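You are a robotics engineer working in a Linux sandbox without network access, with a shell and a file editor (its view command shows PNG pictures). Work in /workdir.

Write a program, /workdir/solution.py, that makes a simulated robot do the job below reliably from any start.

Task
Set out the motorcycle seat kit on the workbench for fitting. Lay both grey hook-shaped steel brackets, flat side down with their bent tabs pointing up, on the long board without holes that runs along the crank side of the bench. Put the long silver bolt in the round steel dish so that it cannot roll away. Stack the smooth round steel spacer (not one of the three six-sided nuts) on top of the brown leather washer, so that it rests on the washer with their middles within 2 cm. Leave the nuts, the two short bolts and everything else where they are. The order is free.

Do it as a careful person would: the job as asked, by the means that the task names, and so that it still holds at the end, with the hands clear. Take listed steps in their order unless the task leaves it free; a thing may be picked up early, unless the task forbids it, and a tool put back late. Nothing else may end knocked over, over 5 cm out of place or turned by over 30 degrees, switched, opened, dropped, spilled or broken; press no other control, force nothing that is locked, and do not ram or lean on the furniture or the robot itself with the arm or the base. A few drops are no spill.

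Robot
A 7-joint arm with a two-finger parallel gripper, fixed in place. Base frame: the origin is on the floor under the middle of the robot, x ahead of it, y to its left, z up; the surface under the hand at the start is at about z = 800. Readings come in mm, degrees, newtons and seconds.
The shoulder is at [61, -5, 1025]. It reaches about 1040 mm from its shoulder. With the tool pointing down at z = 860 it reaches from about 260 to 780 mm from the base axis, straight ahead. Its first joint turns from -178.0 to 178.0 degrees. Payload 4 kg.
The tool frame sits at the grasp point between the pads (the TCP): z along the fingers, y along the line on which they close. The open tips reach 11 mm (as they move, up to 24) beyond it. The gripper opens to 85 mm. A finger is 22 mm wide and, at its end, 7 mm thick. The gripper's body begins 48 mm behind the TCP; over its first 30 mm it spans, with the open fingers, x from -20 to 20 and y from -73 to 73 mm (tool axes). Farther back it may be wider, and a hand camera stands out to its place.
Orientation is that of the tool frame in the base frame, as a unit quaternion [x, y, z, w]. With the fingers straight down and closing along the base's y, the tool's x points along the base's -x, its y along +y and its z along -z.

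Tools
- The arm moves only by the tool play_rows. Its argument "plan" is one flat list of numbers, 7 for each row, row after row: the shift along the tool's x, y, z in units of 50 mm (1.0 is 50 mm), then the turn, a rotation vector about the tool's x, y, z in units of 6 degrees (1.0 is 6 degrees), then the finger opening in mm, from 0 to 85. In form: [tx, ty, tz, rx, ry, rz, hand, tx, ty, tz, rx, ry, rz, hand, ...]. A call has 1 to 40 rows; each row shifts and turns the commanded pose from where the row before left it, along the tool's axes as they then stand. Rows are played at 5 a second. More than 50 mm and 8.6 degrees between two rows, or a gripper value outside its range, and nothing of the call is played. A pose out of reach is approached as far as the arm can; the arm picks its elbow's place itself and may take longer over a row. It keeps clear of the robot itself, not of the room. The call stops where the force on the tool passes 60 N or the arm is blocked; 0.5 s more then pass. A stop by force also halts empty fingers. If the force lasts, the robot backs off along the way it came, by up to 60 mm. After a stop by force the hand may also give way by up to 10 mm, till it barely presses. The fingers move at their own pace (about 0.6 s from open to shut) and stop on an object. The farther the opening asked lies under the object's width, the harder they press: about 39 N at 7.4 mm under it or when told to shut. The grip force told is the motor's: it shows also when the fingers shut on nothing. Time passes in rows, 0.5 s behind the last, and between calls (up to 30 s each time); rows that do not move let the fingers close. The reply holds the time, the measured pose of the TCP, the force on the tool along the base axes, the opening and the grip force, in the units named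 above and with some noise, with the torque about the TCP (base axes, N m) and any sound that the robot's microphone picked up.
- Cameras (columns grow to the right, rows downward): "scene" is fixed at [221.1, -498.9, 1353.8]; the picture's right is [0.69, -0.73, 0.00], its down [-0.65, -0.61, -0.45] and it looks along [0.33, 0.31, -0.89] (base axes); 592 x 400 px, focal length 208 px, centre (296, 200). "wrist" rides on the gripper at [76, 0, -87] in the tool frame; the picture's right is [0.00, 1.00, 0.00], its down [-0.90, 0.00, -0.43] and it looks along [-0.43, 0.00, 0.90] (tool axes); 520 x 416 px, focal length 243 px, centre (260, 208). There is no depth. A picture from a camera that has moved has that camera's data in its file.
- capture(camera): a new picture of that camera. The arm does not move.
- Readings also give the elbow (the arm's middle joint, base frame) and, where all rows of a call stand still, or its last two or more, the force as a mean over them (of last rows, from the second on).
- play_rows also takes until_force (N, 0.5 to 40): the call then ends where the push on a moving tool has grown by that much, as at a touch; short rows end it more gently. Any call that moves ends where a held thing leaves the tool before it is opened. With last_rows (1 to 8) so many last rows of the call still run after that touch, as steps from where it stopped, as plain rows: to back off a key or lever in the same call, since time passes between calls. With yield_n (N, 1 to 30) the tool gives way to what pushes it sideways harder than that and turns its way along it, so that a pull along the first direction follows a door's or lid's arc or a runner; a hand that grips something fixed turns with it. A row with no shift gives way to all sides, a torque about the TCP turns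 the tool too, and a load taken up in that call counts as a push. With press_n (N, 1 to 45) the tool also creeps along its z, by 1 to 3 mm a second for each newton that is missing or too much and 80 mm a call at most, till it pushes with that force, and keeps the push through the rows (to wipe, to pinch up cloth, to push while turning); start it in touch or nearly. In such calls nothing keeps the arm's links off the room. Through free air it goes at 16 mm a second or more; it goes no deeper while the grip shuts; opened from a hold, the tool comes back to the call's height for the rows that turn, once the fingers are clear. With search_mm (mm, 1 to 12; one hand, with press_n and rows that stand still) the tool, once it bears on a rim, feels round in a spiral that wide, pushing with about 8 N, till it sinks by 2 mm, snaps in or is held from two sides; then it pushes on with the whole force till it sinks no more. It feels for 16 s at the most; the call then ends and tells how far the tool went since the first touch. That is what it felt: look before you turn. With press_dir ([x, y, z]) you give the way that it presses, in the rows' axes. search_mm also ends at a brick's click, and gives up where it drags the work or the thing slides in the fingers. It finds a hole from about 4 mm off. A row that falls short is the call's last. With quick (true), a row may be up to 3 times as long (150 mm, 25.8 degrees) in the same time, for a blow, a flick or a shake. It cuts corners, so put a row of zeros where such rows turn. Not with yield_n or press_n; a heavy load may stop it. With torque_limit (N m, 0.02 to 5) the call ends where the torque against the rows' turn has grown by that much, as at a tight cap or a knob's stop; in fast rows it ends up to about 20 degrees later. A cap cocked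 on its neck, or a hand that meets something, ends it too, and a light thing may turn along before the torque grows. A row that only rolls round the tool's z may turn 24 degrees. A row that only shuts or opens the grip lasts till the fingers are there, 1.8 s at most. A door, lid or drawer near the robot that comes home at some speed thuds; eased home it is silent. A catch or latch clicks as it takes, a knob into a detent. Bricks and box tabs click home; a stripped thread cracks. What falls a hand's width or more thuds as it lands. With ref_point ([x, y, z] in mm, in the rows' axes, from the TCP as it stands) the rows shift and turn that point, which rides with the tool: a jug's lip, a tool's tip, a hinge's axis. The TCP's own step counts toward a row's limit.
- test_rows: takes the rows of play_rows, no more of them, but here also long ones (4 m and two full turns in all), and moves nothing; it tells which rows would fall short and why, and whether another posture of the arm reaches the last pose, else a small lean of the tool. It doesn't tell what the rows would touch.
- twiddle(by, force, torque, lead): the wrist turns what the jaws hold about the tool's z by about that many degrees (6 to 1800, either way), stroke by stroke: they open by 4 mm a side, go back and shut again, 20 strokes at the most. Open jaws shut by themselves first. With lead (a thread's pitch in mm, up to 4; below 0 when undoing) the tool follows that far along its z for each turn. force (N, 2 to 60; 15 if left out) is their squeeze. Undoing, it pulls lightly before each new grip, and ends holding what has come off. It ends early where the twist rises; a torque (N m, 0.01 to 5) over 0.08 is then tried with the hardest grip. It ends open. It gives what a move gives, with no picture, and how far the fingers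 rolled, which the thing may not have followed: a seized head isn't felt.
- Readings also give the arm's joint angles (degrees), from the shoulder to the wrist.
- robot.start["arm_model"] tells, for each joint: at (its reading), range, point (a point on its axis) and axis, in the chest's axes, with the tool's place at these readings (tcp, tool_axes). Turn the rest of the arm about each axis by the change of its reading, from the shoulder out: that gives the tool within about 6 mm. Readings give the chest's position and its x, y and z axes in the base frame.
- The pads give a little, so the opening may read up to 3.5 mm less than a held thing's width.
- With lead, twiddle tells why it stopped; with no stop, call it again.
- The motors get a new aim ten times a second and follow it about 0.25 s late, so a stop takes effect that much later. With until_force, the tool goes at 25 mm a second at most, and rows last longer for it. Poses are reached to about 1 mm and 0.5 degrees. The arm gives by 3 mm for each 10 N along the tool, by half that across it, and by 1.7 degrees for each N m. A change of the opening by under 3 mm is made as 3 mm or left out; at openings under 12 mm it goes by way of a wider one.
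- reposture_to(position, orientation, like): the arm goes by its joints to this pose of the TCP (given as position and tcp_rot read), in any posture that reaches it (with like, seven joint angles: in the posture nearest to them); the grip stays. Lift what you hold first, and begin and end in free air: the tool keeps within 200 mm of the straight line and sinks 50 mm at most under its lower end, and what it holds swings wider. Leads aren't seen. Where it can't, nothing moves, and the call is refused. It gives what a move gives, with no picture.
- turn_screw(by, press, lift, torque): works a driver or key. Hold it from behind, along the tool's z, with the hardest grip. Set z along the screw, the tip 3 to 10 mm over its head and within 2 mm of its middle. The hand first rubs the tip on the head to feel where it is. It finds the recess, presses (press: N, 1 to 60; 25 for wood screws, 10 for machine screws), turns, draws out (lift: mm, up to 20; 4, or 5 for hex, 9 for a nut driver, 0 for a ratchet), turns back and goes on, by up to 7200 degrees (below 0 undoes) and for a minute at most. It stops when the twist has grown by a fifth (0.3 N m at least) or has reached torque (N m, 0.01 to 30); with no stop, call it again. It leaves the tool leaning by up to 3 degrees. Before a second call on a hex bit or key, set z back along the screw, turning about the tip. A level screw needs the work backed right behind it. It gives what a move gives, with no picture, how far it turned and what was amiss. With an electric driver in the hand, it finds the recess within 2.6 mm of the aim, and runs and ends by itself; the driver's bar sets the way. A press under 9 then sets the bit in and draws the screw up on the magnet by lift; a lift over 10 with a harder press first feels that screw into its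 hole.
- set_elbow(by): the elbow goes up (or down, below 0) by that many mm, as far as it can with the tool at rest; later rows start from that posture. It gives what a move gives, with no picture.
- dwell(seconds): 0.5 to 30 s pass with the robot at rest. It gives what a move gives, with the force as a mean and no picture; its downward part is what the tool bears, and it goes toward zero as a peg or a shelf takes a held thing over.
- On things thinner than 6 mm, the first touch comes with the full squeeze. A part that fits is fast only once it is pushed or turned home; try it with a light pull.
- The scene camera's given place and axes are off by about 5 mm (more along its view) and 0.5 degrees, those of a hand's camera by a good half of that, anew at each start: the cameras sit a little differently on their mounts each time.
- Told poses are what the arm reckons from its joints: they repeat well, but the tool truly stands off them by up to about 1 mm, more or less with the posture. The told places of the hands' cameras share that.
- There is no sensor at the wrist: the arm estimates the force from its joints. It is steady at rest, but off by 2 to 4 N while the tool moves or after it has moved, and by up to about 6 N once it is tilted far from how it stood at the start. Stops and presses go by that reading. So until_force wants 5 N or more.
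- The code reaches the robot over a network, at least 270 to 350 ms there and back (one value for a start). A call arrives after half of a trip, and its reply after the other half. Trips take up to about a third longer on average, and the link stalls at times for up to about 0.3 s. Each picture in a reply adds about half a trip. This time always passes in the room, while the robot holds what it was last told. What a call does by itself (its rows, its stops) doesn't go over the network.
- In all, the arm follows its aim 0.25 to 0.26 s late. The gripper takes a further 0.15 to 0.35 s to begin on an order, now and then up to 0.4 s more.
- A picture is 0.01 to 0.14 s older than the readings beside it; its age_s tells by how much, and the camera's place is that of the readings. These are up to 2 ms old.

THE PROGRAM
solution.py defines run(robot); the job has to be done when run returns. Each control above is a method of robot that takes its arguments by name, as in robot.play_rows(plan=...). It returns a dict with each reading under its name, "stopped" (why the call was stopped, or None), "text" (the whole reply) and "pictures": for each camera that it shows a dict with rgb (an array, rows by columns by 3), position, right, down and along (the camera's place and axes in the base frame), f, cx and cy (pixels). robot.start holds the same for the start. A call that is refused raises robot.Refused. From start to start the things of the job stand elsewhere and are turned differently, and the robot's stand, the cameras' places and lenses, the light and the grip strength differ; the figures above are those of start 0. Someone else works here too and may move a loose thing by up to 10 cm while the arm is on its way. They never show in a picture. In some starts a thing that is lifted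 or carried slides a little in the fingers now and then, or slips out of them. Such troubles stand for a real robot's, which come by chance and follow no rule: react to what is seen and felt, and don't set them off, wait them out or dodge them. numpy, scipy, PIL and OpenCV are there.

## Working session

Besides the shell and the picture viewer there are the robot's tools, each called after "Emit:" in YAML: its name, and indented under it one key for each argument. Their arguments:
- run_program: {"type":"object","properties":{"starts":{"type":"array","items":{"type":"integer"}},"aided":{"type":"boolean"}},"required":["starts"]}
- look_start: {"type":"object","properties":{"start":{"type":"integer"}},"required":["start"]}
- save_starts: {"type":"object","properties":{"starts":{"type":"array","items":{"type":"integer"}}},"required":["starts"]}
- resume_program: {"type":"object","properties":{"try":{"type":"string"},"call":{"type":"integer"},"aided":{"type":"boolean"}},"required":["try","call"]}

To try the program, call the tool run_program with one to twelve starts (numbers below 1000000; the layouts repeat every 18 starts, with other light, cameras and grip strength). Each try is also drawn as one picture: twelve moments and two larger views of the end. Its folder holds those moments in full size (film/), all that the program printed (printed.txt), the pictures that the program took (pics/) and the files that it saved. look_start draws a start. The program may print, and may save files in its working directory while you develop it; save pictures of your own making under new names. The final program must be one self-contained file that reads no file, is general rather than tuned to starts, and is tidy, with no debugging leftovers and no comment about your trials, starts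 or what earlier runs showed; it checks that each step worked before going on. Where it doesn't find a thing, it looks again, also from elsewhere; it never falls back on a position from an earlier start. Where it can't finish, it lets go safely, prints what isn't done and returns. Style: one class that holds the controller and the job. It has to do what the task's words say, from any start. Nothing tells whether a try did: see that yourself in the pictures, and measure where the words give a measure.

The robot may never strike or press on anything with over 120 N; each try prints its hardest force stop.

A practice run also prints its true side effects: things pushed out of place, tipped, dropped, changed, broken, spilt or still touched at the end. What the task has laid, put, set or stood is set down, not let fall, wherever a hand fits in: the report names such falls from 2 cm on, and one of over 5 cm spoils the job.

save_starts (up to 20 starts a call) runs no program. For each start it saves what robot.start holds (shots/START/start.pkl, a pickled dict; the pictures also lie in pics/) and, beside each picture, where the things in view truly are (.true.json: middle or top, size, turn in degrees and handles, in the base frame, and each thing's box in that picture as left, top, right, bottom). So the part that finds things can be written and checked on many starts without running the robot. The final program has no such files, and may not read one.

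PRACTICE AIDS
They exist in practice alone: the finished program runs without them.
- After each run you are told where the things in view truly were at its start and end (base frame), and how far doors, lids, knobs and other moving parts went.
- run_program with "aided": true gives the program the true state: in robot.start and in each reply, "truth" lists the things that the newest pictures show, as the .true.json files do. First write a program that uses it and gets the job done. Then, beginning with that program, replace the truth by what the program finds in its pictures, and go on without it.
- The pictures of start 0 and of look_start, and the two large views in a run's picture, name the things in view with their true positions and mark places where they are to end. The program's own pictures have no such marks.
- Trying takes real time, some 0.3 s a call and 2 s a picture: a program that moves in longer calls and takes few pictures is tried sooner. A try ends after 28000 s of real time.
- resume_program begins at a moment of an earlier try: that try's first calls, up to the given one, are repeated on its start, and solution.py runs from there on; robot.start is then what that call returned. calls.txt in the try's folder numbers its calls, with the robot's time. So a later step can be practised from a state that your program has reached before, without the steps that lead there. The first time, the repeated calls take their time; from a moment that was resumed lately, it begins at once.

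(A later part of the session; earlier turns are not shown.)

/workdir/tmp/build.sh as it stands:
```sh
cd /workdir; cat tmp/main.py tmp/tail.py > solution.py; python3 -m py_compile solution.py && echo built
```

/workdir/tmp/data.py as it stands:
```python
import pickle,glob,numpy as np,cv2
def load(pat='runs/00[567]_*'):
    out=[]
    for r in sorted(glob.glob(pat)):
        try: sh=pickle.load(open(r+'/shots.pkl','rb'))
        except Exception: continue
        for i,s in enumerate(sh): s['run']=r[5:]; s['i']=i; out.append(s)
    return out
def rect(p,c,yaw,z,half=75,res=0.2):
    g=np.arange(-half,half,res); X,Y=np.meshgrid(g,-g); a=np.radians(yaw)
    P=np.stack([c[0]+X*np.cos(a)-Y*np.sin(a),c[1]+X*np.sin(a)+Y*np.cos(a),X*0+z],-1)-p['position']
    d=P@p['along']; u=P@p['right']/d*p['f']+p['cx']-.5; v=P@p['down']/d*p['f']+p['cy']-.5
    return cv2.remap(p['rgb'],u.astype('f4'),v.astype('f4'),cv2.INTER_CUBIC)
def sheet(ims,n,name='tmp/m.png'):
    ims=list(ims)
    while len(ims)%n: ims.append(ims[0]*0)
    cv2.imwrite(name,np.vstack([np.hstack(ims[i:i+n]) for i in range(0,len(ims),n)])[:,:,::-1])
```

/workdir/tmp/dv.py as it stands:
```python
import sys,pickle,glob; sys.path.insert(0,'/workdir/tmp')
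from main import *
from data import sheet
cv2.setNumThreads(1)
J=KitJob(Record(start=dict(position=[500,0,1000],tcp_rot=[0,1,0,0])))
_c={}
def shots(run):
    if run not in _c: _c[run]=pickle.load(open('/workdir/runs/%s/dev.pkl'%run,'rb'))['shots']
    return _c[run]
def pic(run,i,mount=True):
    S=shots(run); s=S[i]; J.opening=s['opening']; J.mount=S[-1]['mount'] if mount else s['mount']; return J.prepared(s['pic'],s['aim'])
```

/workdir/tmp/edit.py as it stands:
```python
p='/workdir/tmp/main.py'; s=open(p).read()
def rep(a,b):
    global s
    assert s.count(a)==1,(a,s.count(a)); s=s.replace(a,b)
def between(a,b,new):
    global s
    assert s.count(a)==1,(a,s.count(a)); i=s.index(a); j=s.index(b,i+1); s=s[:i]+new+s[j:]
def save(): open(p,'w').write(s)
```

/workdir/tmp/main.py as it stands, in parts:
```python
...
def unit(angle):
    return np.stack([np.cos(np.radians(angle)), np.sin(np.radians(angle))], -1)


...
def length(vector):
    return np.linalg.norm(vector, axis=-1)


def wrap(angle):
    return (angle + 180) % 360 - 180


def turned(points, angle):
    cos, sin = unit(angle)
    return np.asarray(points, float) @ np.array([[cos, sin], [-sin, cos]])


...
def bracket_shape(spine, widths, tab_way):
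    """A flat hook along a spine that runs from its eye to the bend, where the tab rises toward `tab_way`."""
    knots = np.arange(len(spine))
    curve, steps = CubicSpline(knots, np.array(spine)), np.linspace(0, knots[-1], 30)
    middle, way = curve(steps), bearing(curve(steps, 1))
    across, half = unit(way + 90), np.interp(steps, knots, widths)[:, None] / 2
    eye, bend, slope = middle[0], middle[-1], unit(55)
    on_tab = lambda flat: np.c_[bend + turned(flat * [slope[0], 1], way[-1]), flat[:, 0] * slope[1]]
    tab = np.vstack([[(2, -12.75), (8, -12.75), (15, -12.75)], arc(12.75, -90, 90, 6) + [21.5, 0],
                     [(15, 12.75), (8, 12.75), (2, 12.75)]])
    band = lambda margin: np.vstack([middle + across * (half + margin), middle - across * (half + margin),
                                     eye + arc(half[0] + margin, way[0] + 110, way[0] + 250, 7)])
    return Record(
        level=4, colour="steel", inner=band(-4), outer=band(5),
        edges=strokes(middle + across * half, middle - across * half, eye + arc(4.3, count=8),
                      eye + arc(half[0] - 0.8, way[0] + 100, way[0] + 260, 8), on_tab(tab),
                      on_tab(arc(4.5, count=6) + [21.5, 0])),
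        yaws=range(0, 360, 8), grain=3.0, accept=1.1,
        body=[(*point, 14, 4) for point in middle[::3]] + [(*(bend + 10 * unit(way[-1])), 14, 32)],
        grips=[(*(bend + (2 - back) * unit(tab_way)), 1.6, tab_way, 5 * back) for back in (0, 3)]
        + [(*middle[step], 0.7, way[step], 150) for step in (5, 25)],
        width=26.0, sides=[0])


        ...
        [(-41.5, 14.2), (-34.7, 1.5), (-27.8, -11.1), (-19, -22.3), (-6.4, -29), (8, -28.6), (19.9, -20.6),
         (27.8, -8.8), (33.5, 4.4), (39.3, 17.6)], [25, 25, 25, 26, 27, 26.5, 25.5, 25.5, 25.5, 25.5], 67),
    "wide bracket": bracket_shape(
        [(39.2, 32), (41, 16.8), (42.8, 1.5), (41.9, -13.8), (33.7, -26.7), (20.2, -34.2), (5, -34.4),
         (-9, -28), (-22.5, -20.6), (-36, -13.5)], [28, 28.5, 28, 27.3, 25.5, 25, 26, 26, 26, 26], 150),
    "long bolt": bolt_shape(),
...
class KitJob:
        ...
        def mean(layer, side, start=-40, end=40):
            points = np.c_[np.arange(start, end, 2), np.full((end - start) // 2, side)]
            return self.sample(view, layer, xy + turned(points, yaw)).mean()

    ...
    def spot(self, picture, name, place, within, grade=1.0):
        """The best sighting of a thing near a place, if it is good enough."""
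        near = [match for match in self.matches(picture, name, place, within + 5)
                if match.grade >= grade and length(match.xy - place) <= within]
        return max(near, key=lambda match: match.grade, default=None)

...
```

Emit:
resume_program:
  try: "017_start58"
  call: 113
  aided: true

```text
start 58: the program ran to its end; ended at 360 s after 79 calls; force stops 0; side effects: none; picture: runs/022_start58/film.png
truly, at the start (base frame, mm): right seat bracket middle [705.0, -48.0, 816.0], turned -9.0 degrees; bench front strip top [310.0, 346.0, 800.0], turned -90.0 degrees; left seat bracket middle [681.0, 87.0, 816.0], turned -90.0 degrees; long bolt middle [734.0, 86.0, 806.0], turned 12.0 degrees; steel parts dish middle [877.0, -157.0, 821.0], turned 105.0 degrees; steel spacer middle [711.0, -214.0, 805.0], turned 124.0 degrees; right vice crank middle [253.0, -232.0, 739.0], turned to 0.0 degrees (shut -144.0, open 4680.0)
truly, at the end (base frame, mm): right seat bracket middle [319.0, -101.0, 816.0], turned 11.0 degrees; bench front strip top [310.0, 346.0, 800.0], turned -90.0 degrees; left seat bracket middle [333.0, 80.0, 816.0], turned -51.0 degrees; steel parts dish middle [877.0, -157.0, 821.0], turned 105.0 degrees; right vice crank middle [253.0, -232.0, 739.0], turned to 0.0 degrees (shut -144.0, open 4680.0); vice jaw middle [576.0, 83.0, 789.0], slid to 0.0 (shut -2.0, open 65.0)
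truly, parts that move: right vice crank turns from -144 (shut) to 4680 (open) degrees: 0 at the start, 0 to 0 on the way, 0 at the end; vice jaw slides from -2 (shut) to 65 (open) mm: 0 at the start, 0 to 0 on the way, 0 at the end; left vice crank turns from -144 (shut) to 4680 (open) degrees: 0 at the start, 0 to 0 on the way, 0 at the end
0/2.3/0/0 r274 roll-172 st274 unreachable
0/2.3/0/180 r274 roll8 st274 err[-0.1, -0.2, 0.5, -0.2, -0.2, -0.1] w25.9 dz0.8 turn+0 [1, 1, 1] w25.9 droop1
0/2.3/10/0 r275 roll-171 st324 unreachable
0/2.3/10/180 r275 roll9 st225 unreachable
0/1.6/0/0 r275 roll-171 st274 unreachable
0/1.6/0/180 r275 roll9 st274 err[0.1, -0.1, -0.1, -0.2, -0.2, -0.1] w25.9 dz-0.0 turn+0 [1, 1, 1] w25.9 droop0
0/1.6/10/0 r277 roll-171 st326 unreachable
0/1.6/10/180 r277 roll10 st226 unreachable
-3/1.6/0/0 r277 roll-171 st279 unreachable
-3/1.6/0/180 r277 roll9 st279 err[0.2, 0.2, -0.0, -0.1, 0.3, -0.2] w25.9 dz1.5 turn-1 [1, 1, 1] w25.9 droop1
-3/1.6/10/0 r278 roll-171 st330 unreachable
-3/1.6/10/180 r278 roll9 st230 unreachable
```

```bash
cd /workdir; ls runs/*/dev.pkl | wc -l; cat > tmp/b1.py <<'E'
import dv,re,os; from dv import *
from multiprocessing import Pool
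TN={'narrow bracket':'left seat bracket','wide bracket':'right seat bracket'}
def one(run):
    S=shots(run); out=[]
    for i,s in enumerate(S):
        e=np.array(s['pic']['position'])
        for n,tn in TN.items():
            t=[t for t in s['seen'] if t['name']==tn]
            if t and e[2]<1020 and s['opening']>80 and length(e[:2]-t[0]['centre'][:2])<80:
                c=np.array(t[0]['centre'][:2]); m=J.spot(pic(run,i),n,c,12,0)
                if m: out.append((n,m.grade,wrap(m.yaw-t[0]['yaw']),*turned(m.xy-c,-t[0]['yaw'])))
    dv._c.clear(); return out
runs=[d.split('/')[-2] for d in sorted(glob.glob('/workdir/runs/017_*/dev.pkl'))][:8]
with Pool(2) as P: R=sum(P.map(one,runs),[])
for n in TN:
    A=np.array([r[1:] for r in R if r[0]==n]); print(n,len(A),'mean',A.mean(0).round(2),'sd',A.std(0).round(2),'min grade %.2f'%A[:,0].min())
E
python3 tmp/b1.py; cd tmp; cat > e22.py <<'E'
from edit import *
rep('turned(flat * [slope[0], 1], way[-1])','turned(flat * [slope[0], 1], tab_way)')
rep('bend + 10 * unit(way[-1])','bend + 10 * unit(tab_way)')
save()
E
python3 e22.py; cd ..; python3 tmp/b1.py
```

```text
39
narrow bracket 29 mean [ 1.64  1.12 -1.18  1.76] sd [0.06 0.59 0.72 0.67] min grade 1.48
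wide bracket 28 mean [ 1.68 -0.92  0.21  1.96] sd [0.03 0.35 0.58 0.26] min grade 1.59
narrow bracket 29 mean [ 1.65  0.89 -1.15  1.67] sd [0.06 0.53 0.65 0.67] min grade 1.49
wide bracket 28 mean [ 1.69 -0.78  0.19  1.9 ] sd [0.02 0.39 0.62 0.32] min grade 1.59
```

```bash
cd /workdir; sed -i 's/25.5, 25.5, 25.5, 25.5\], 67),/25.5, 25.5, 25.5, 25.5], 66),/; s/25, 26, 26, 26, 26\], 150),/25, 26, 26, 26, 26], 151),/' tmp/main.py; grep -n "26, 26, 26, 26\]\|25.5, 25.5, 25.5, 25.5\]" tmp/main.py; sh tmp/build.sh
```

```text
147:         (27.8, -8.8), (33.5, 4.4), (39.3, 17.6)], [25, 25, 25, 26, 27, 26.5, 25.5, 25.5, 25.5, 25.5], 66),
150:         (-9, -28), (-22.5, -20.6), (-36, -13.5)], [28, 28.5, 28, 27.3, 25.5, 25, 26, 26, 26, 26], 151),
built
```

Emit:
run_program:
  starts: [55,58,60,61,62,63,64,65,69,73]
  aided: true

```text
start 55: the program ran to its end; ended at 228 s after 102 calls; force stops 0; side effects: none; picture: runs/023_start55/film.png
truly, at the start (base frame, mm): right seat bracket middle [421.0, -497.0, 816.0], turned 3.0 degrees; bench front strip top [896.0, -60.0, 800.0], turned 180.0 degrees; left seat bracket middle [637.0, -432.0, 816.0], turned 180.0 degrees; long bolt middle [636.0, -484.0, 806.0], turned -78.0 degrees; steel parts dish middle [400.0, -640.0, 821.0], turned 180.0 degrees; steel spacer middle [509.0, -539.0, 805.0], turned 75.0 degrees; leather washer middle [588.0, -541.0, 803.0], turned 143.0 degrees
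truly, at the end (base frame, mm): right seat bracket middle [420.0, -93.0, 816.0], turned 16.0 degrees; bench front strip top [896.0, -60.0, 800.0], turned 180.0 degrees; left seat bracket middle [628.0, -93.0, 816.0], turned -75.0 degrees; long bolt middle [400.0, -642.0, 819.0], turned -152.0 degrees; steel parts dish middle [400.0, -640.0, 821.0], turned 180.0 degrees; steel spacer middle [586.0, -543.0, 810.0], turned 77.0 degrees; leather washer middle [587.0, -542.0, 803.0], turned 142.0 degrees; lock nut middle [638.0, -539.0, 805.0], turned -160.0 degrees; zip bag middle [638.0, -537.0, 800.0], its own corners [[694.0, -400.0, 801.0], [543.0, -424.0, 801.0], [581.0, -669.0, 801.0], [732.0, -645.0, 801.0]], 100% lying open; lock nut middle [658.0, -538.0, 805.0], turned -142.0 degrees; lock nut middle [682.0, -535.0, 805.0], turned -172.0 degrees; short bolt middle [671.0, -573.0, 806.0], turned -149.0 degrees; short bolt middle [691.0, -569.0, 806.0], turned -150.0 degrees; vice jaw middle [633.0, -326.0, 789.0], slid to 0.0 (shut -2.0, open 65.0); bench dog middle [549.0, -762.0, 796.0], turned -179.0 degrees
truly, parts that move: vice jaw slides from -2 (shut) to 65 (open) mm: 0 at the start, 0 to 0 on the way, 0 at the end; right vice crank turns from -144 (shut) to 4680 (open) degrees: 0 at the start, 0 to 0 on the way, 0 at the end; left vice crank turns from -144 (shut) to 4680 (open) degrees: 0 at the start, 0 to 0 on the way, 0 at the end
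The kit is set out.
pics 26 cpu 31

start 58: the program ran to its end; ended at 385 s after 173 calls; force stops 0; side effects: none; picture: runs/023_start58/film.png
truly, at the start (base frame, mm): right seat bracket middle [705.0, -48.0, 816.0], turned -9.0 degrees; bench front strip top [310.0, 346.0, 800.0], turned -90.0 degrees; left seat bracket middle [681.0, 87.0, 816.0], turned -90.0 degrees; long bolt middle [734.0, 86.0, 806.0], turned 12.0 degrees; steel parts dish middle [877.0, -157.0, 821.0], turned 105.0 degrees; steel spacer middle [711.0, -214.0, 805.0], turned 124.0 degrees; right vice crank middle [253.0, -232.0, 739.0], turned to 0.0 degrees (shut -144.0, open 4680.0)
truly, at the end (base frame, mm): right seat bracket middle [320.0, -103.0, 816.0], turned 8.0 degrees; bench front strip top [310.0, 346.0, 800.0], turned -90.0 degrees; left seat bracket middle [330.0, 78.0, 816.0], turned -51.0 degrees; long bolt middle [876.0, -157.0, 819.0], turned 79.0 degrees; steel parts dish middle [877.0, -157.0, 821.0], turned 105.0 degrees; steel spacer middle [900.0, 70.0, 810.0], turned 110.0 degrees; leather washer middle [899.0, 71.0, 803.0], turned 178.0 degrees; short bolt middle [822.0, 121.0, 806.0], turned -59.0 degrees; lock nut middle [789.0, 88.0, 805.0], turned -70.0 degrees; lock nut middle [788.0, 108.0, 805.0], turned -52.0 degrees; short bolt middle [819.0, 141.0, 806.0], turned -60.0 degrees; zip bag middle [786.0, 88.0, 800.0], its own corners [[650.0, 144.0, 801.0], [674.0, -7.0, 801.0], [918.0, 31.0, 801.0], [895.0, 182.0, 801.0]], 100% lying open; lock nut middle [785.0, 132.0, 805.0], turned -82.0 degrees; bench dog middle [1011.0, -1.0, 796.0], turned -89.0 degrees; bench dog middle [1009.0, 177.0, 796.0], turned -92.0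 degrees; vice jaw middle [576.0, 83.0, 789.0], slid to 0.0 (shut -2.0, open 65.0)
truly, parts that move: right vice crank turns from -144 (shut) to 4680 (open) degrees: 0 at the start, 0 to 0 on the way, 0 at the end; vice jaw slides from -2 (shut) to 65 (open) mm: 0 at the start, 0 to 0 on the way, 0 at the end; left vice crank turns from -144 (shut) to 4680 (open) degrees: 0 at the start, 0 to 0 on the way, 0 at the end
The kit is set out.
pics 49 cpu 71

start 60: the program ran to its end; ended at 238 s after 104 calls; force stops 0; side effects: none; picture: runs/023_start60/film.png
truly, at the start (base frame, mm): right seat bracket middle [47.0, -348.0, 816.0], turned 137.0 degrees; bench front strip top [733.0, -464.0, 800.0], turned 135.0 degrees; left seat bracket middle [287.0, -543.0, 816.0], turned 135.0 degrees; long bolt middle [250.0, -580.0, 806.0], turned -123.0 degrees; steel parts dish middle [1.0, -503.0, 821.0], turned 133.0 degrees; steel spacer middle [105.0, -564.0, 805.0], turned 94.0 degrees; leather washer middle [170.0, -728.0, 803.0], turned 75.0 degrees; vice jaw middle [359.0, -466.0, 789.0], slid to 0.0 (shut -2.0, open 65.0); lock nut middle [211.0, -620.0, 805.0], turned 155.0 degrees; zip bag middle [213.0, -618.0, 800.0], its own corners [[349.0, -562.0, 800.0], [226.0, -471.0, 801.0], [80.0, -671.0, 801.0], [203.0, -762.0, 801.0]], 100% lying open; lock nut middle [226.0, -633.0, 805.0], turned 173.0 degrees; lock nut middle [246.0, -648.0, 805.0], turned 143.0 degrees; short bolt middle [211.0, -667.0, 806.0], turned 166.0 degrees; short bolt middle [228.0, -679.0, 806.0], turned 165.0 degrees
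truly, at the end (base frame, mm): bench front strip top [733.0, -464.0, 800.0], turned 135.0 degrees; left seat bracket middle [529.0, -302.0, 816.0], turned -100.0 degrees; long bolt middle [1.0, -501.0, 819.0], turned 173.0 degrees; steel parts dish middle [1.0, -503.0, 821.0], turned 133.0 degrees; steel spacer middle [170.0, -728.0, 810.0], turned 119.0 degrees; leather washer middle [170.0, -728.0, 803.0], turned 76.0 degrees; short bolt middle [211.0, -667.0, 806.0], turned 166.0 degrees; short bolt middle [228.0, -679.0, 806.0], turned 165.0 degrees; lock nut middle [211.0, -620.0, 805.0], turned 155.0 degrees; lock nut middle [226.0, -633.0, 805.0], turned 173.0 degrees; zip bag middle [213.0, -618.0, 800.0], its own corners [[349.0, -562.0, 801.0], [226.0, -471.0, 801.0], [80.0, -671.0, 801.0], [203.0, -762.0, 801.0]], 100% lying open; lock nut middle [246.0, -648.0, 805.0], turned 143.0 degrees; bench dog middle [119.0, -839.0, 796.0], turned 133.0 degrees; bench dog middle [-9.0, -715.0, 796.0], turned 136.0 degrees; vice jaw middle [359.0, -466.0, 789.0], slid to 0.0 (shut -2.0, open 65.0); bench dog middle [-156.0, -564.0, 796.0], turned 138.0 degrees
truly, parts that move: vice jaw slides from -2 (shut) to 65 (open) mm: 0 at the start, 0 to 0 on the way, 0 at the end; right vice crank turns from -144 (shut) to 4680 (open) degrees: 0 at the start, 0 to 0 on the way, 0 at the end; left vice crank turns from -144 (shut) to 4680 (open) degrees: 0 at the start, 0 to 0 on the way, 0 at the end
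The kit is set out.
pics 27 cpu 35

start 61: the program ran to its end; ended at 219 s after 100 calls; force stops 0; side effects: none; picture: runs/023_start61/film.png
truly, at the start (base frame, mm): right seat bracket middle [426.0, -440.0, 816.0], turned 100.0 degrees; bench front strip top [896.0, -60.0, 800.0], turned -180.0 degrees; left seat bracket middle [637.0, -431.0, 816.0], turned 180.0 degrees; long bolt middle [637.0, -484.0, 806.0], turned -78.0 degrees; steel parts dish middle [400.0, -640.0, 821.0], turned -180.0 degrees; steel spacer middle [358.0, -542.0, 805.0], turned -50.0 degrees; leather washer middle [669.0, -503.0, 803.0], turned 180.0 degrees; right vice crank middle [318.0, -3.0, 739.0], turned to -0.0 degrees (shut -144.0, open 4680.0); vice jaw middle [633.0, -326.0, 789.0], slid to -0.0 (shut -2.0, open 65.0)
truly, at the end (base frame, mm): right seat bracket middle [418.0, -88.0, 816.0], turned -164.0 degrees; bench front strip top [896.0, -60.0, 800.0], turned -180.0 degrees; left seat bracket middle [639.0, -92.0, 816.0], turned -76.0 degrees; long bolt middle [400.0, -640.0, 819.0], turned -152.0 degrees; steel parts dish middle [400.0, -640.0, 821.0], turned 180.0 degrees; steel spacer middle [669.0, -503.0, 810.0], turned -51.0 degrees; leather washer middle [669.0, -503.0, 803.0], turned -180.0 degrees; lock nut middle [638.0, -539.0, 805.0], turned -160.0 degrees; zip bag middle [638.0, -536.0, 800.0], its own corners [[694.0, -400.0, 801.0], [543.0, -424.0, 801.0], [581.0, -668.0, 801.0], [732.0, -645.0, 801.0]], 100% lying open; lock nut middle [658.0, -538.0, 805.0], turned -142.0 degrees; lock nut middle [682.0, -535.0, 805.0], turned -172.0 degrees; short bolt middle [671.0, -572.0, 806.0], turned -149.0 degrees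; short bolt middle [691.0, -569.0, 806.0], turned -150.0 degrees; vice jaw middle [633.0, -326.0, 789.0], slid to 0.0 (shut -2.0, open 65.0); bench dog middle [549.0, -761.0, 796.0], turned -179.0 degrees; bench dog middle [727.0, -759.0, 796.0], turned 178.0 degrees
truly, parts that move: right vice crank turns from -144 (shut) to 4680 (open) degrees: -0 at the start, -0 to -0 on the way, 0 at the end; vice jaw slides from -2 (shut) to 65 (open) mm: -0 at the start, -0 to -0 on the way, 0 at the end
The kit is set out.
pics 25 cpu 27

start 62: the program ran to its end; ended at 242 s after 110 calls; force stops 0; side effects: none; picture: runs/023_start62/film.png
truly, at the start (base frame, mm): right seat bracket middle [739.0, -171.0, 816.0], turned 171.0 degrees; bench front strip top [310.0, 346.0, 800.0], turned -90.0 degrees; left seat bracket middle [681.0, 87.0, 816.0], turned -90.0 degrees; long bolt middle [734.0, 87.0, 806.0], turned 12.0 degrees; steel parts dish middle [890.0, -150.0, 821.0], turned -90.0 degrees; steel spacer middle [673.0, -254.0, 805.0], turned -175.0 degrees; leather washer middle [841.0, 67.0, 803.0], turned 118.0 degrees; right vice crank middle [253.0, -232.0, 739.0], turned to 0.0 degrees (shut -144.0, open 4680.0); vice jaw middle [576.0, 83.0, 789.0], slid to 0.0 (shut -2.0, open 65.0)
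truly, at the end (base frame, mm): right seat bracket middle [337.0, -77.0, 816.0], turned -165.0 degrees; bench front strip top [310.0, 346.0, 800.0], turned -90.0 degrees; left seat bracket middle [331.0, 88.0, 816.0], turned -48.0 degrees; long bolt middle [891.0, -150.0, 819.0], turned 81.0 degrees; steel parts dish middle [890.0, -150.0, 821.0], turned -90.0 degrees; steel spacer middle [841.0, 68.0, 810.0], turned 159.0 degrees; leather washer middle [841.0, 67.0, 803.0], turned 118.0 degrees; lock nut middle [789.0, 88.0, 805.0], turned -70.0 degrees; zip bag middle [786.0, 88.0, 800.0], its own corners [[650.0, 144.0, 801.0], [674.0, -7.0, 801.0], [918.0, 31.0, 801.0], [895.0, 182.0, 801.0]], 100% lying open; lock nut middle [788.0, 108.0, 805.0], turned -52.0 degrees; lock nut middle [785.0, 132.0, 805.0], turned -82.0 degrees; short bolt middle [822.0, 121.0, 806.0], turned -59.0 degrees; short bolt middle [819.0, 141.0, 806.0], turned -60.0 degrees; vice jaw middle [576.0, 83.0, 789.0], slid to 0.0 (shut -2.0, open 65.0); bench dog middle [1011.0, -1.0, 796.0], turned -89.0 degrees; bench dog middle [1009.0, 177.0, 796.0], turned -92.0 degrees
truly, parts that move: right vice crank turns from -144 (shut) to 4680 (open) degrees: 0 at the start, 0 to 0 on the way, 0 at the end; vice jaw slides from -2 (shut) to 65 (open) mm: 0 at the start, 0 to 0 on the way, 0 at the end; left vice crank turns from -144 (shut) to 4680 (open) degrees: 0 at the start, 0 to 0 on the way, 0 at the end
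The kit is set out.
pics 30 cpu 36

start 63: the program ran to its end; ended at 246 s after 108 calls; force stops 0; side effects: none; picture: runs/023_start63/film.png
truly, at the start (base frame, mm): right seat bracket middle [728.0, -104.0, 816.0], turned 69.0 degrees; bench front strip top [310.0, 346.0, 800.0], turned -90.0 degrees; left seat bracket middle [681.0, 87.0, 816.0], turned -90.0 degrees; long bolt middle [734.0, 86.0, 806.0], turned 12.0 degrees; steel parts dish middle [891.0, -126.0, 821.0], turned 6.0 degrees; steel spacer middle [828.0, -256.0, 805.0], turned 121.0 degrees; leather washer middle [887.0, 157.0, 803.0], turned 39.0 degrees; vice jaw middle [576.0, 83.0, 789.0], slid to 0.0 (shut -2.0, open 65.0)
truly, at the end (base frame, mm): right seat bracket middle [330.0, -112.0, 816.0], turned 8.0 degrees; bench front strip top [310.0, 346.0, 800.0], turned -90.0 degrees; left seat bracket middle [340.0, 89.0, 816.0], turned -50.0 degrees; long bolt middle [893.0, -127.0, 819.0], turned 81.0 degrees; steel parts dish middle [891.0, -126.0, 821.0], turned 6.0 degrees; steel spacer middle [886.0, 156.0, 810.0], turned 142.0 degrees; leather washer middle [887.0, 157.0, 803.0], turned 39.0 degrees; short bolt middle [819.0, 141.0, 806.0], turned -60.0 degrees; short bolt middle [822.0, 121.0, 806.0], turned -59.0 degrees; lock nut middle [785.0, 132.0, 805.0], turned -82.0 degrees; lock nut middle [788.0, 108.0, 805.0], turned -52.0 degrees; lock nut middle [789.0, 88.0, 805.0], turned -70.0 degrees; zip bag middle [786.0, 88.0, 800.0], its own corners [[650.0, 144.0, 801.0], [674.0, -7.0, 801.0], [918.0, 31.0, 801.0], [895.0, 182.0, 800.0]], 100% lying open; bench dog middle [1009.0, 177.0, 796.0], turned -92.0 degrees; bench dog middle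 [1011.0, -1.0, 796.0], turned -89.0 degrees; bench dog middle [1009.0, 379.0, 796.0], turned -90.0 degrees
truly, parts that move: vice jaw slides from -2 (shut) to 65 (open) mm: 0 at the start, 0 to 0 on the way, 0 at the end; left vice crank turns from -144 (shut) to 4680 (open) degrees: 0 at the start, 0 to 0 on the way, 0 at the end; right vice crank turns from -144 (shut) to 4680 (open) degrees: 0 at the start, 0 to 0 on the way, 0 at the end
The kit is set out.
pics 29 cpu 35

start 64: the program ran to its end; ended at 291 s after 128 calls; force stops 0; side effects: none; picture: runs/023_start64/film.png
truly, at the start (base frame, mm): right seat bracket middle [719.0, -10.0, 816.0], turned -90.0 degrees; bench front strip top [310.0, 396.0, 800.0], turned -90.0 degrees; left seat bracket middle [681.0, 137.0, 816.0], turned -90.0 degrees; long bolt middle [734.0, 136.0, 806.0], turned 12.0 degrees; steel parts dish middle [890.0, -100.0, 821.0], turned -90.0 degrees; steel spacer middle [776.0, -93.0, 805.0], turned -138.0 degrees; leather washer middle [873.0, 115.0, 803.0], turned 17.0 degrees; vice jaw middle [576.0, 133.0, 789.0], slid to 0.0 (shut -2.0, open 65.0); lock nut middle [785.0, 182.0, 805.0], turned -82.0 degrees; lock nut middle [788.0, 158.0, 805.0], turned -52.0 degrees; lock nut middle [789.0, 138.0, 805.0], turned -70.0 degrees; zip bag middle [786.0, 138.0, 800.0], its own corners [[650.0, 194.0, 800.0], [674.0, 43.0, 801.0], [918.0, 81.0, 801.0], [895.0, 232.0, 801.0]], 100% lying open
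truly, at the end (base frame, mm): right seat bracket middle [330.0, -57.0, 816.0], turned -162.0 degrees; bench front strip top [310.0, 396.0, 800.0], turned -90.0 degrees; left seat bracket middle [347.0, 235.0, 816.0], turned -34.0 degrees; long bolt middle [846.0, -96.0, 837.0], turned -123.0 degrees; steel parts dish middle [890.0, -100.0, 821.0], turned -90.0 degrees; steel spacer middle [873.0, 116.0, 810.0], turned -131.0 degrees; leather washer middle [873.0, 115.0, 803.0], turned 17.0 degrees; lock nut middle [789.0, 138.0, 805.0], turned -70.0 degrees; short bolt middle [823.0, 171.0, 806.0], turned -59.0 degrees; lock nut middle [788.0, 158.0, 805.0], turned -52.0 degrees; zip bag middle [786.0, 138.0, 800.0], its own corners [[650.0, 193.0, 801.0], [674.0, 42.0, 801.0], [919.0, 81.0, 801.0], [894.0, 233.0, 801.0]], 100% lying open; short bolt middle [819.0, 191.0, 806.0], turned -60.0 degrees; lock nut middle [785.0, 182.0, 805.0], turned -82.0 degrees; bench dog middle [1012.0, 49.0, 796.0], turned -89.0 degrees; bench dog middle [1009.0, 227.0, 796.0], turned -92.0 degrees; vice jaw middle [576.0, 133.0, 789.0], slid to 0.0 (shut -2.0, open 65.0)
truly, parts that move: vice jaw slides from -2 (shut) to 65 (open) mm: 0 at the start, 0 to 0 on the way, 0 at the end; left vice crank turns from -144 (shut) to 4680 (open) degrees: 0 at the start, 0 to 0 on the way, 0 at the end; right vice crank turns from -144 (shut) to 4680 (open) degrees: 0 at the start, 0 to 0 on the way, 0 at the end
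The kit is set out.
pics 31 cpu 40

start 65: the program ran to its end; ended at 232 s after 105 calls; force stops 0; side effects: none; picture: runs/023_start65/film.png
truly, at the start (base frame, mm): right seat bracket middle [677.0, -2.0, 816.0], turned 87.0 degrees; bench front strip top [310.0, 396.0, 800.0], turned -90.0 degrees; left seat bracket middle [681.0, 137.0, 816.0], turned -90.0 degrees; long bolt middle [734.0, 137.0, 806.0], turned 12.0 degrees; steel parts dish middle [844.0, -100.0, 821.0], turned 77.0 degrees; leather washer middle [753.0, 169.0, 803.0], turned -90.0 degrees; vice jaw middle [576.0, 133.0, 789.0], slid to 0.0 (shut -2.0, open 65.0); right vice crank middle [253.0, -182.0, 739.0], turned to 0.0 degrees (shut -144.0, open 4680.0); zip bag middle [786.0, 138.0, 800.0], its own corners [[650.0, 194.0, 800.0], [674.0, 43.0, 800.0], [918.0, 81.0, 801.0], [895.0, 232.0, 801.0]], 100% lying open; lock nut middle [789.0, 138.0, 805.0], turned -70.0 degrees
truly, at the end (base frame, mm): right seat bracket middle [341.0, -42.0, 816.0], turned 23.0 degrees; bench front strip top [310.0, 396.0, 800.0], turned -90.0 degrees; left seat bracket middle [328.0, 137.0, 816.0], turned -40.0 degrees; long bolt middle [845.0, -99.0, 819.0], turned -97.0 degrees; steel parts dish middle [844.0, -100.0, 821.0], turned 77.0 degrees; steel spacer middle [751.0, 168.0, 810.0], turned -151.0 degrees; leather washer middle [752.0, 168.0, 803.0], turned -91.0 degrees; lock nut middle [788.0, 157.0, 805.0], turned -52.0 degrees; lock nut middle [784.0, 182.0, 805.0], turned -82.0 degrees; lock nut middle [789.0, 137.0, 805.0], turned -70.0 degrees; zip bag middle [786.0, 137.0, 800.0], its own corners [[650.0, 194.0, 801.0], [674.0, 42.0, 801.0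], [918.0, 81.0, 801.0], [895.0, 232.0, 801.0]], 100% lying open; short bolt middle [823.0, 171.0, 806.0], turned -59.0 degrees; short bolt middle [819.0, 191.0, 806.0], turned -59.0 degrees; vice jaw middle [576.0, 133.0, 789.0], slid to 0.0 (shut -2.0, open 65.0); bench dog middle [1009.0, 227.0, 796.0], turned -92.0 degrees; bench dog middle [1012.0, 49.0, 796.0], turned -89.0 degrees
truly, parts that move: vice jaw slides from -2 (shut) to 65 (open) mm: 0 at the start, 0 to 0 on the way, 0 at the end; right vice crank turns from -144 (shut) to 4680 (open) degrees: 0 at the start, 0 to 0 on the way, 0 at the end; left vice crank turns from -144 (shut) to 4680 (open) degrees: 0 at the start, 0 to 0 on the way, 0 at the end
The kit is set out.
pics 27 cpu 35

start 69: the program ran to its end; ended at 226 s after 104 calls; force stops 0; side effects: none; picture: runs/023_start69/film.png
truly, at the start (base frame, mm): right seat bracket middle [440.0, -319.0, 816.0], turned -180.0 degrees; bench front strip top [846.0, 90.0, 800.0], turned -180.0 degrees; left seat bracket middle [587.0, -281.0, 816.0], turned 180.0 degrees; long bolt middle [587.0, -334.0, 806.0], turned -78.0 degrees; steel parts dish middle [369.0, -484.0, 821.0], turned 13.0 degrees; steel spacer middle [327.0, -355.0, 805.0], turned -54.0 degrees; leather washer middle [617.0, -468.0, 803.0], turned 178.0 degrees; bench dog middle [288.0, -609.0, 796.0], turned -177.0 degrees
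truly, at the end (base frame, mm): right seat bracket middle [426.0, 61.0, 816.0], turned -139.0 degrees; bench front strip top [846.0, 90.0, 800.0], turned -180.0 degrees; left seat bracket middle [590.0, 59.0, 816.0], turned -61.0 degrees; long bolt middle [371.0, -485.0, 819.0], turned -147.0 degrees; steel parts dish middle [369.0, -484.0, 821.0], turned 13.0 degrees; steel spacer middle [617.0, -467.0, 810.0], turned -21.0 degrees; leather washer middle [617.0, -468.0, 803.0], turned 174.0 degrees; lock nut middle [588.0, -389.0, 805.0], turned -160.0 degrees; short bolt middle [622.0, -423.0, 806.0], turned -149.0 degrees; lock nut middle [608.0, -388.0, 805.0], turned -142.0 degrees; zip bag middle [588.0, -386.0, 801.0], its own corners [[645.0, -250.0, 801.0], [493.0, -274.0, 802.0], [531.0, -519.0, 801.0], [683.0, -495.0, 801.0]], 100% lying open; short bolt middle [641.0, -419.0, 806.0], turned -149.0 degrees; lock nut middle [633.0, -385.0, 805.0], turned -172.0 degrees; bench dog middle [499.0, -611.0, 796.0], turned -179.0 degrees; bench dog middle [677.0, -609.0, 796.0], turned 178.0 degrees; vice jaw middle [583.0, -176.0, 789.0], slid to 0.0 (shut -2.0, open 65.0)
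truly, parts that move: vice jaw slides from -2 (shut) to 65 (open) mm: 0 at the start, 0 to 0 on the way, 0 at the end; right vice crank turns from -144 (shut) to 4680 (open) degrees: 0 at the start, 0 to 0 on the way, 0 at the end; left vice crank turns from -144 (shut) to 4680 (open) degrees: 0 at the start, 0 to 0 on the way, 0 at the end
The kit is set out.
pics 27 cpu 35

start 73: the program ran to its end; ended at 276 s after 126 calls; force stops 0; side effects: none; picture: runs/023_start73/film.png
truly, at the start (base frame, mm): right seat bracket middle [421.0, -497.0, 816.0], turned 3.0 degrees; bench front strip top [896.0, -60.0, 800.0], turned 180.0 degrees; left seat bracket middle [637.0, -432.0, 816.0], turned 180.0 degrees; long bolt middle [636.0, -484.0, 806.0], turned -78.0 degrees; steel parts dish middle [400.0, -640.0, 821.0], turned 180.0 degrees; steel spacer middle [509.0, -539.0, 805.0], turned 75.0 degrees; leather washer middle [588.0, -541.0, 803.0], turned 143.0 degrees
truly, at the end (base frame, mm): right seat bracket middle [421.0, -92.0, 816.0], turned 17.0 degrees; bench front strip top [896.0, -60.0, 800.0], turned 180.0 degrees; long bolt middle [401.0, -641.0, 819.0], turned -152.0 degrees; steel parts dish middle [400.0, -640.0, 821.0], turned 180.0 degrees; steel spacer middle [587.0, -541.0, 810.0], turned 76.0 degrees; leather washer middle [587.0, -541.0, 803.0], turned 142.0 degrees; lock nut middle [638.0, -539.0, 805.0], turned -160.0 degrees; zip bag middle [638.0, -537.0, 800.0], its own corners [[694.0, -400.0, 801.0], [543.0, -424.0, 801.0], [581.0, -669.0, 801.0], [732.0, -645.0, 801.0]], 100% lying open; lock nut middle [657.0, -538.0, 805.0], turned -142.0 degrees; lock nut middle [682.0, -535.0, 805.0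], turned -172.0 degrees; short bolt middle [671.0, -573.0, 806.0], turned -149.0 degrees; short bolt middle [691.0, -570.0, 806.0], turned -150.0 degrees; vice jaw middle [633.0, -326.0, 789.0], slid to 0.0 (shut -2.0, open 65.0); bench dog middle [549.0, -762.0, 796.0], turned -179.0 degrees; bench dog middle [727.0, -759.0, 796.0], turned 178.0 degrees; bench dog middle [338.0, -759.0, 796.0], turned -177.0 degrees
truly, parts that move: vice jaw slides from -2 (shut) to 65 (open) mm: 0 at the start, 0 to 0 on the way, 0 at the end; right vice crank turns from -144 (shut) to 4680 (open) degrees: 0 at the start, 0 to 0 on the way, 0 at the end; left vice crank turns from -144 (shut) to 4680 (open) degrees: 0 at the start, 0 to 0 on the way, 0 at the end
The kit is set out.
pics 30 cpu 33
```

```bash
cd /workdir && ls runs | tail -15 && cat runs/023_start64/log.txt | head -150
```

```text
019_start55
019_start58
020_start51
021_start58
022_start58
023_start55
023_start58
023_start60
023_start61
023_start62
023_start63
023_start64
023_start65
023_start69
023_start73
. straighten = None 
. look [486.9, 153.5] 470.0 = pic0 
. look [190.0, 410.0] 470.0 = pic1 
. look [760.0, -240.0] 470.0 = pic2 
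. look [760.0, 350.0] 470.0 = pic3 
. look [350.0, -40.0] 470.0 = pic4 
. look [390.0, 720.0] 470.0 = pic5 
. find_board = True 
. look [210.0, -240.0] 470.0 = pic6 
. find_board = True 
> locate dish t=47
 . look [889.4, -101.4] 232.0 0 = pic7 
< locate dish = True <[893.0, -101.7] y-2 g1.97 s0.82>
> locate narrow bracket t=54
 . look [685.1, 136.7] 194.0 0 = pic8 
< locate narrow bracket = True <[685.3, 138.1] y271 g1.67 s1.00>
> locate wide bracket t=70
 . look [722.9, -11.6] 194.0 0 = pic9 
< locate wide bracket = True <[722.5, -10.5] y269 g1.71 s1.00>
> locate long bolt t=73
< locate long bolt = True <[735.5, 136.8] y102 g1.26 s1.00>
> locate washer t=73
 . look [874.8, 114.0] 195.0 0 = pic10 
< locate washer = True <[875.2, 114.6] y-1 g1.76 s1.00>
> locate spacer t=90
 . look [777.8, -93.8] 201.0 0 = pic11 
< locate spacer = True <[777.4, -93.6] y1 g1.73 s1.00>
. look [639.5, 24.6] 245 -70 = pic12 
. look [639.5, 24.6] 245 70 = pic13 
. calibrate = None [0.6, 2.4, 1.6, 0.2, -0.2, -0.0]
> set_out narrow bracket t=105
 . find_board = True 
 . goal_for narrow bracket = [340.0, 140.0] 
 > pick narrow bracket [340.0, 140.0] t=105
  . plan_grip narrow bracket [340.0, 140.0] = ([704.8, 98.7, 826.2, 337.0, 5.0, 0.0],41.0) 
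  . spot pic14 narrow bracket [685.3, 138.1] 12 0.7 = <[682.6, 137.7] y271 g1.58 s0.87> 
  . feel_down [702.0, 98.1, 826.2, 336.8, 5.0, 0.0] 50 = 0.0 
 < pick narrow bracket [340.0, 140.0] = True 
 > deliver [340.0, 140.0] t=120
  . follow [382.7, 129.2, 816.2, 26.6, 5.0, 0.0] = False stopped in row 11: the force on the tool changed b w25.2 f29 
  . feel_down [382.7, 129.2, 826.2, 26.6, 5.0, 0.0] 20 = 1.4 
 < deliver [340.0, 140.0] = True 
 > is_in_place narrow bracket t=135
  > locate narrow bracket t=135
   . look [340.0, 140.0] 194.0 0 = pic15 
  < locate narrow bracket = True <[341.6, 140.4] y320 g1.71 s1.00>
 < is_in_place narrow bracket = True 
< set_out narrow bracket = True 
> set_out wide bracket t=137
 . find_board = True 
 . goal_for wide bracket = [330.0, -60.0] 
 > pick wide bracket [330.0, -60.0] t=137
  . plan_grip wide bracket [330.0, -60.0] = ([710.9, 27.5, 825.3, 419.6, 0.0, 0.0],41.0) 
  . spot pic16 wide bracket [722.5, -10.5] 12 0.7 = <[721.0, -10.2] y269 g1.65 s0.87> 
  . follow [709.1, 27.7, 875.3, 60.1, 0.0, 0.0] = False  w41.1 f0 [712.1, 28.9, 877.7][2.7, 55.2, 1.1, 49.1, -1.1, 75.3, 58.3]
  . feel_down [709.1, 27.7, 825.3, 420.1, 0.0, 0.0] 50 = 0.0 
  . follow [709.1, 27.7, 825.3, 60.1, 0.0, 0.0] = False  w25.9 f29 [712.4, 29.0, 827.9][2.6, 58.0, 0.8, 52.5, -1.0, 69.2, 58.3]
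 < pick wide bracket [330.0, -60.0] = True 
 > deliver [330.0, -60.0] t=150
  . follow [362.6, -37.3, 815.3, -12.5, 0.0, 0.0] = False stopped in row 12: the force on the tool changed b w25.9 f30 
  . follow [362.6, -37.3, 815.3, -12.5, 0.0, 0.0] = False stopped in row 5: the force on the tool changed by w25.9 f28 
  . feel_down [362.6, -37.3, 825.3, -12.5, 0.0, 0.0] 20 = 2.4 
 < deliver [330.0, -60.0] = True 
 > is_in_place wide bracket t=167
  > locate wide bracket t=167
   . look [330.0, -60.0] 194.0 0 = pic17 
  < locate wide bracket = True <[331.4, -58.8] y197 g1.70 s1.00>
 < is_in_place wide bracket = True 
< set_out wide bracket = True 
> set_out long bolt t=168
 . goal_for long bolt = [893.0, -101.7] 
 > pick long bolt [893.0, -101.7] t=168
  . plan_grip long bolt [893.0, -101.7] = ([730.7, 143.2, 830.2, 281.6, 30.0, 8.0],23.0) 
  . spot pic18 long bolt [735.5, 136.8] 12 0.7 = <[733.1, 139.0] y102 g1.52 s1.00> 
  . follow [728.3, 145.4, 880.2, -78.2, 30.0, 8.0] = False  w22.9 f0 [731.3, 146.2, 883.4][40.3, 63.1, 44.2, 48.9, -8.5, 70.7, -92.4]
  . follow [728.3, 145.4, 830.2, 281.8, 30.0, 8.0] = False  w22.9 f0 [731.2, 146.2, 833.2][40.7, 66.4, 43.4, 51.7, -9.2, 65.6, -94.1]
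  . feel_down [728.3, 145.4, 830.2, 281.8, 30.0, 8.0] 50 = 0.0 
  . follow [728.3, 145.4, 830.2, -78.2, 30.0, 8.0] = False  w0.0 f19 [731.5, 146.5, 835.0][40.7, 66.3, 43.5, 51.6, -9.2, 65.6, -94.0]
  . follow [728.3, 145.4, 830.2, -78.2, 30.0, 8.0] = False  w22.9 f0 [731.2, 145.8, 833.0][40.8, 66.3, 43.4, 51.9, -9.2, 65.2, -94.1]
  . follow [728.3, 145.4, 895.0, -78.2, 30.0, 8.0] = False  w85.1 f0 [731.0, 145.6, 898.0][40.1, 62.1, 44.0, 48.1, -7.8, 72.1, -92.1]
 < pick long bolt [893.0, -101.7] = False 
 > locate long bolt t=188
  . look [735.5, 136.8] 195.5 0 = pic19 
 < locate long bolt = True <[738.1, 136.6] y99 g1.61 s1.00>
 . goal_for long bolt = [893.0, -101.7] 
 > pick long bolt [893.0, -101.7] t=192
  . plan_grip long bolt [893.0, -101.7] = ([737.0, 143.1, 829.1, 99.0, 30.0, 0.0],23.0) 
  . spot pic20 long bolt [738.1, 136.6] 12 0.7 = <[738.2, 137.5] y99 g1.56 s1.00> 
  . follow [737.2, 144.0, 879.1, 99.2, 30.0, 0.0] = False  w22.9 f0 [739.8, 144.9, 882.1][-6.1, 70.4, -28.5, 26.6, -3.1, 87.9, 94.6]
  . feel_down [737.2, 144.0, 829.1, 99.2, 30.0, 0.0] 50 = 0.0 
 < pick long bolt [893.0, -101.7] = True 
 > deliver [893.0, -101.7] t=206
  . follow [737.2, 144.0, 881.1, 99.2, 30.0, 0.0] = False  w7.0 f29 [740.0, 144.3, 884.1][-6.0, 70.3, -28.4, 26.2, -3.3, 88.2, 94.6]
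  . spot pic21 dish [893.0, -101.7] 12 0.7 = <[889.5, -100.5] y1 g1.79 s0.66> 
  . follow [854.9, -97.0, 881.1, -7.0, 30.0, 0.0] = False  w7.0 f28 [857.9, -96.2, 884.2][-3.7, 56.5, 8.7, 53.2, -11.4, 40.6, 6.4]
  . follow [854.9, -97.0, 881.1, -7.0, 30.0, 0.0] = False  w7.0 f28 [857.9, -96.2, 884.2][-3.7, 56.5, 8.7, 53.2, -11.4, 40.6, 6.4]
  > put_back t=216
   . follow [854.9, -97.0, 881.1, -7.0, 30.0, 0.0] = False  w7.0 f28 [857.9, -96.2, 884.2][-3.7, 56.5, 8.7, 53.2, -11.4, 40.6, 6.4]
   . follow [854.9, -97.0, 881.1, -7.0, 30.0, 0.0] = False  w7.0 f29 [857.9, -96.2, 884.2][-3.7, 56.5, 8.7, 53.2, -11.4, 40.6, 6.4]
   . follow [854.9, -97.0, 850.1, -7.0, 30.0, 0.0] = False stopped in row 2: the held thing left the tool; th w0.0 f19 
   . follow [854.9, -97.0, 830.1, -7.0, 30.0, 0.0] = False stopped in row 3: the held thing left the tool; th w0.0 f19 
   . follow [854.9, -97.0, 830.1, -7.0, 30.0, 0.0] = False stopped in row 6: the force on the tool changed by w0.0 f24 
   . feel_down [854.9, -97.0, 830.1, -7.0, 30.0, 0.0] 20 = 30.9 
  < put_back = None 
 < deliver [893.0, -101.7] = False 
 > is_in_place long bolt t=228
  > locate dish t=228
   . look [889.5, -100.5] 232.0 0 = pic22 
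  < locate dish = True <[889.1, -100.4] y2 g1.95 s0.81>
  . shows_bolt_in_dish pic22 [889.1, -100.4] = True 
 < is_in_place long bolt = True 
< set_out long bolt = True 
> set_out spacer t=230
 . goal_for spacer = [875.2, 114.6] 
 > pick spacer [875.2, 114.6] t=230
  . plan_grip spacer [875.2, 114.6] = ([772.2, -93.7, 830.0, 1.2, 25.0, 0.0],33) 
  . follow [772.2, -93.7, 900.0, 1.2, 25.0, 0.0] = False  w85.1 f0 [775.7, -92.7, 897.8][-9.4, 46.6, -0.2, 69.4, -6.5, 38.7, 14.7]
  . follow [772.2, -93.7, 900.0, 1.2, 25.0, 0.0] = False  w85.1 f0 [775.7, -92.9, 897.9][-9.4, 46.6, -0.2, 69.4, -6.5, 38.7, 14.7]
  . straighten = None 
  . spot pic23 spacer [777.4, -93.6] 12 0.7 = <[776.0, -93.5] y6 g1.70 s1.00> 
  . feel_down [770.8, -93.6, 830.0, 1.2, 25.0, 0.0] 50 = 0.0 
 < pick spacer [875.2, 114.6] = True 
 > deliver [875.2, 114.6] t=251
  . spot pic24 washer [875.2, 114.6] 12 0.7 = <[872.9, 114.6] y2 g1.79 s1.00> 
  . feel_down [867.8, 113.9, 836.0, 8.0, 25.0, 0.0] 20 = 0.0 
 < deliver [875.2, 114.6] = True 
 > is_in_place spacer t=269
  . look [872.9, 114.6] 190.0 0 = pic25 
  . spot pic25 washer's rim [872.9, 114.6] 30 = <[872.8, 114.9] y1 g1.78 s1.00> 
  . spot pic25 spacer on washer [872.8, 114.9] 10 = <[872.9, 115.3] y2 g2.18 s1.00> 
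 < is_in_place spacer = True 
< set_out spacer = True 
> is_in_place narrow bracket t=270
 > locate narrow bracket t=270
  . look [341.6, 140.4] 194.0 0 = pic26 
  . look [346.6, 236.6] 194.0 0 = pic27 
 < locate narrow bracket = True <[347.2, 237.1] y327 g1.72 s1.00>
< is_in_place narrow bracket = True 
> is_in_place wide bracket t=277
 > locate wide bracket t=277
  . look [331.4, -58.8] 194.0 0 = pic28 
 < locate wide bracket = True <[331.0, -59.0] y197 g1.70 s1.00>
< is_in_place wide bracket = True 
> is_in_place long bolt t=280
 > locate dish t=280
  . look [889.1, -100.4] 232.0 0 = pic29 
 < locate dish = True <[889.3, -99.8] y2 g1.98 s0.82>
 . shows_bolt_in_dish pic29 [889.3, -99.8] = True 
< is_in_place long bolt = True 
> is_in_place spacer t=286
```

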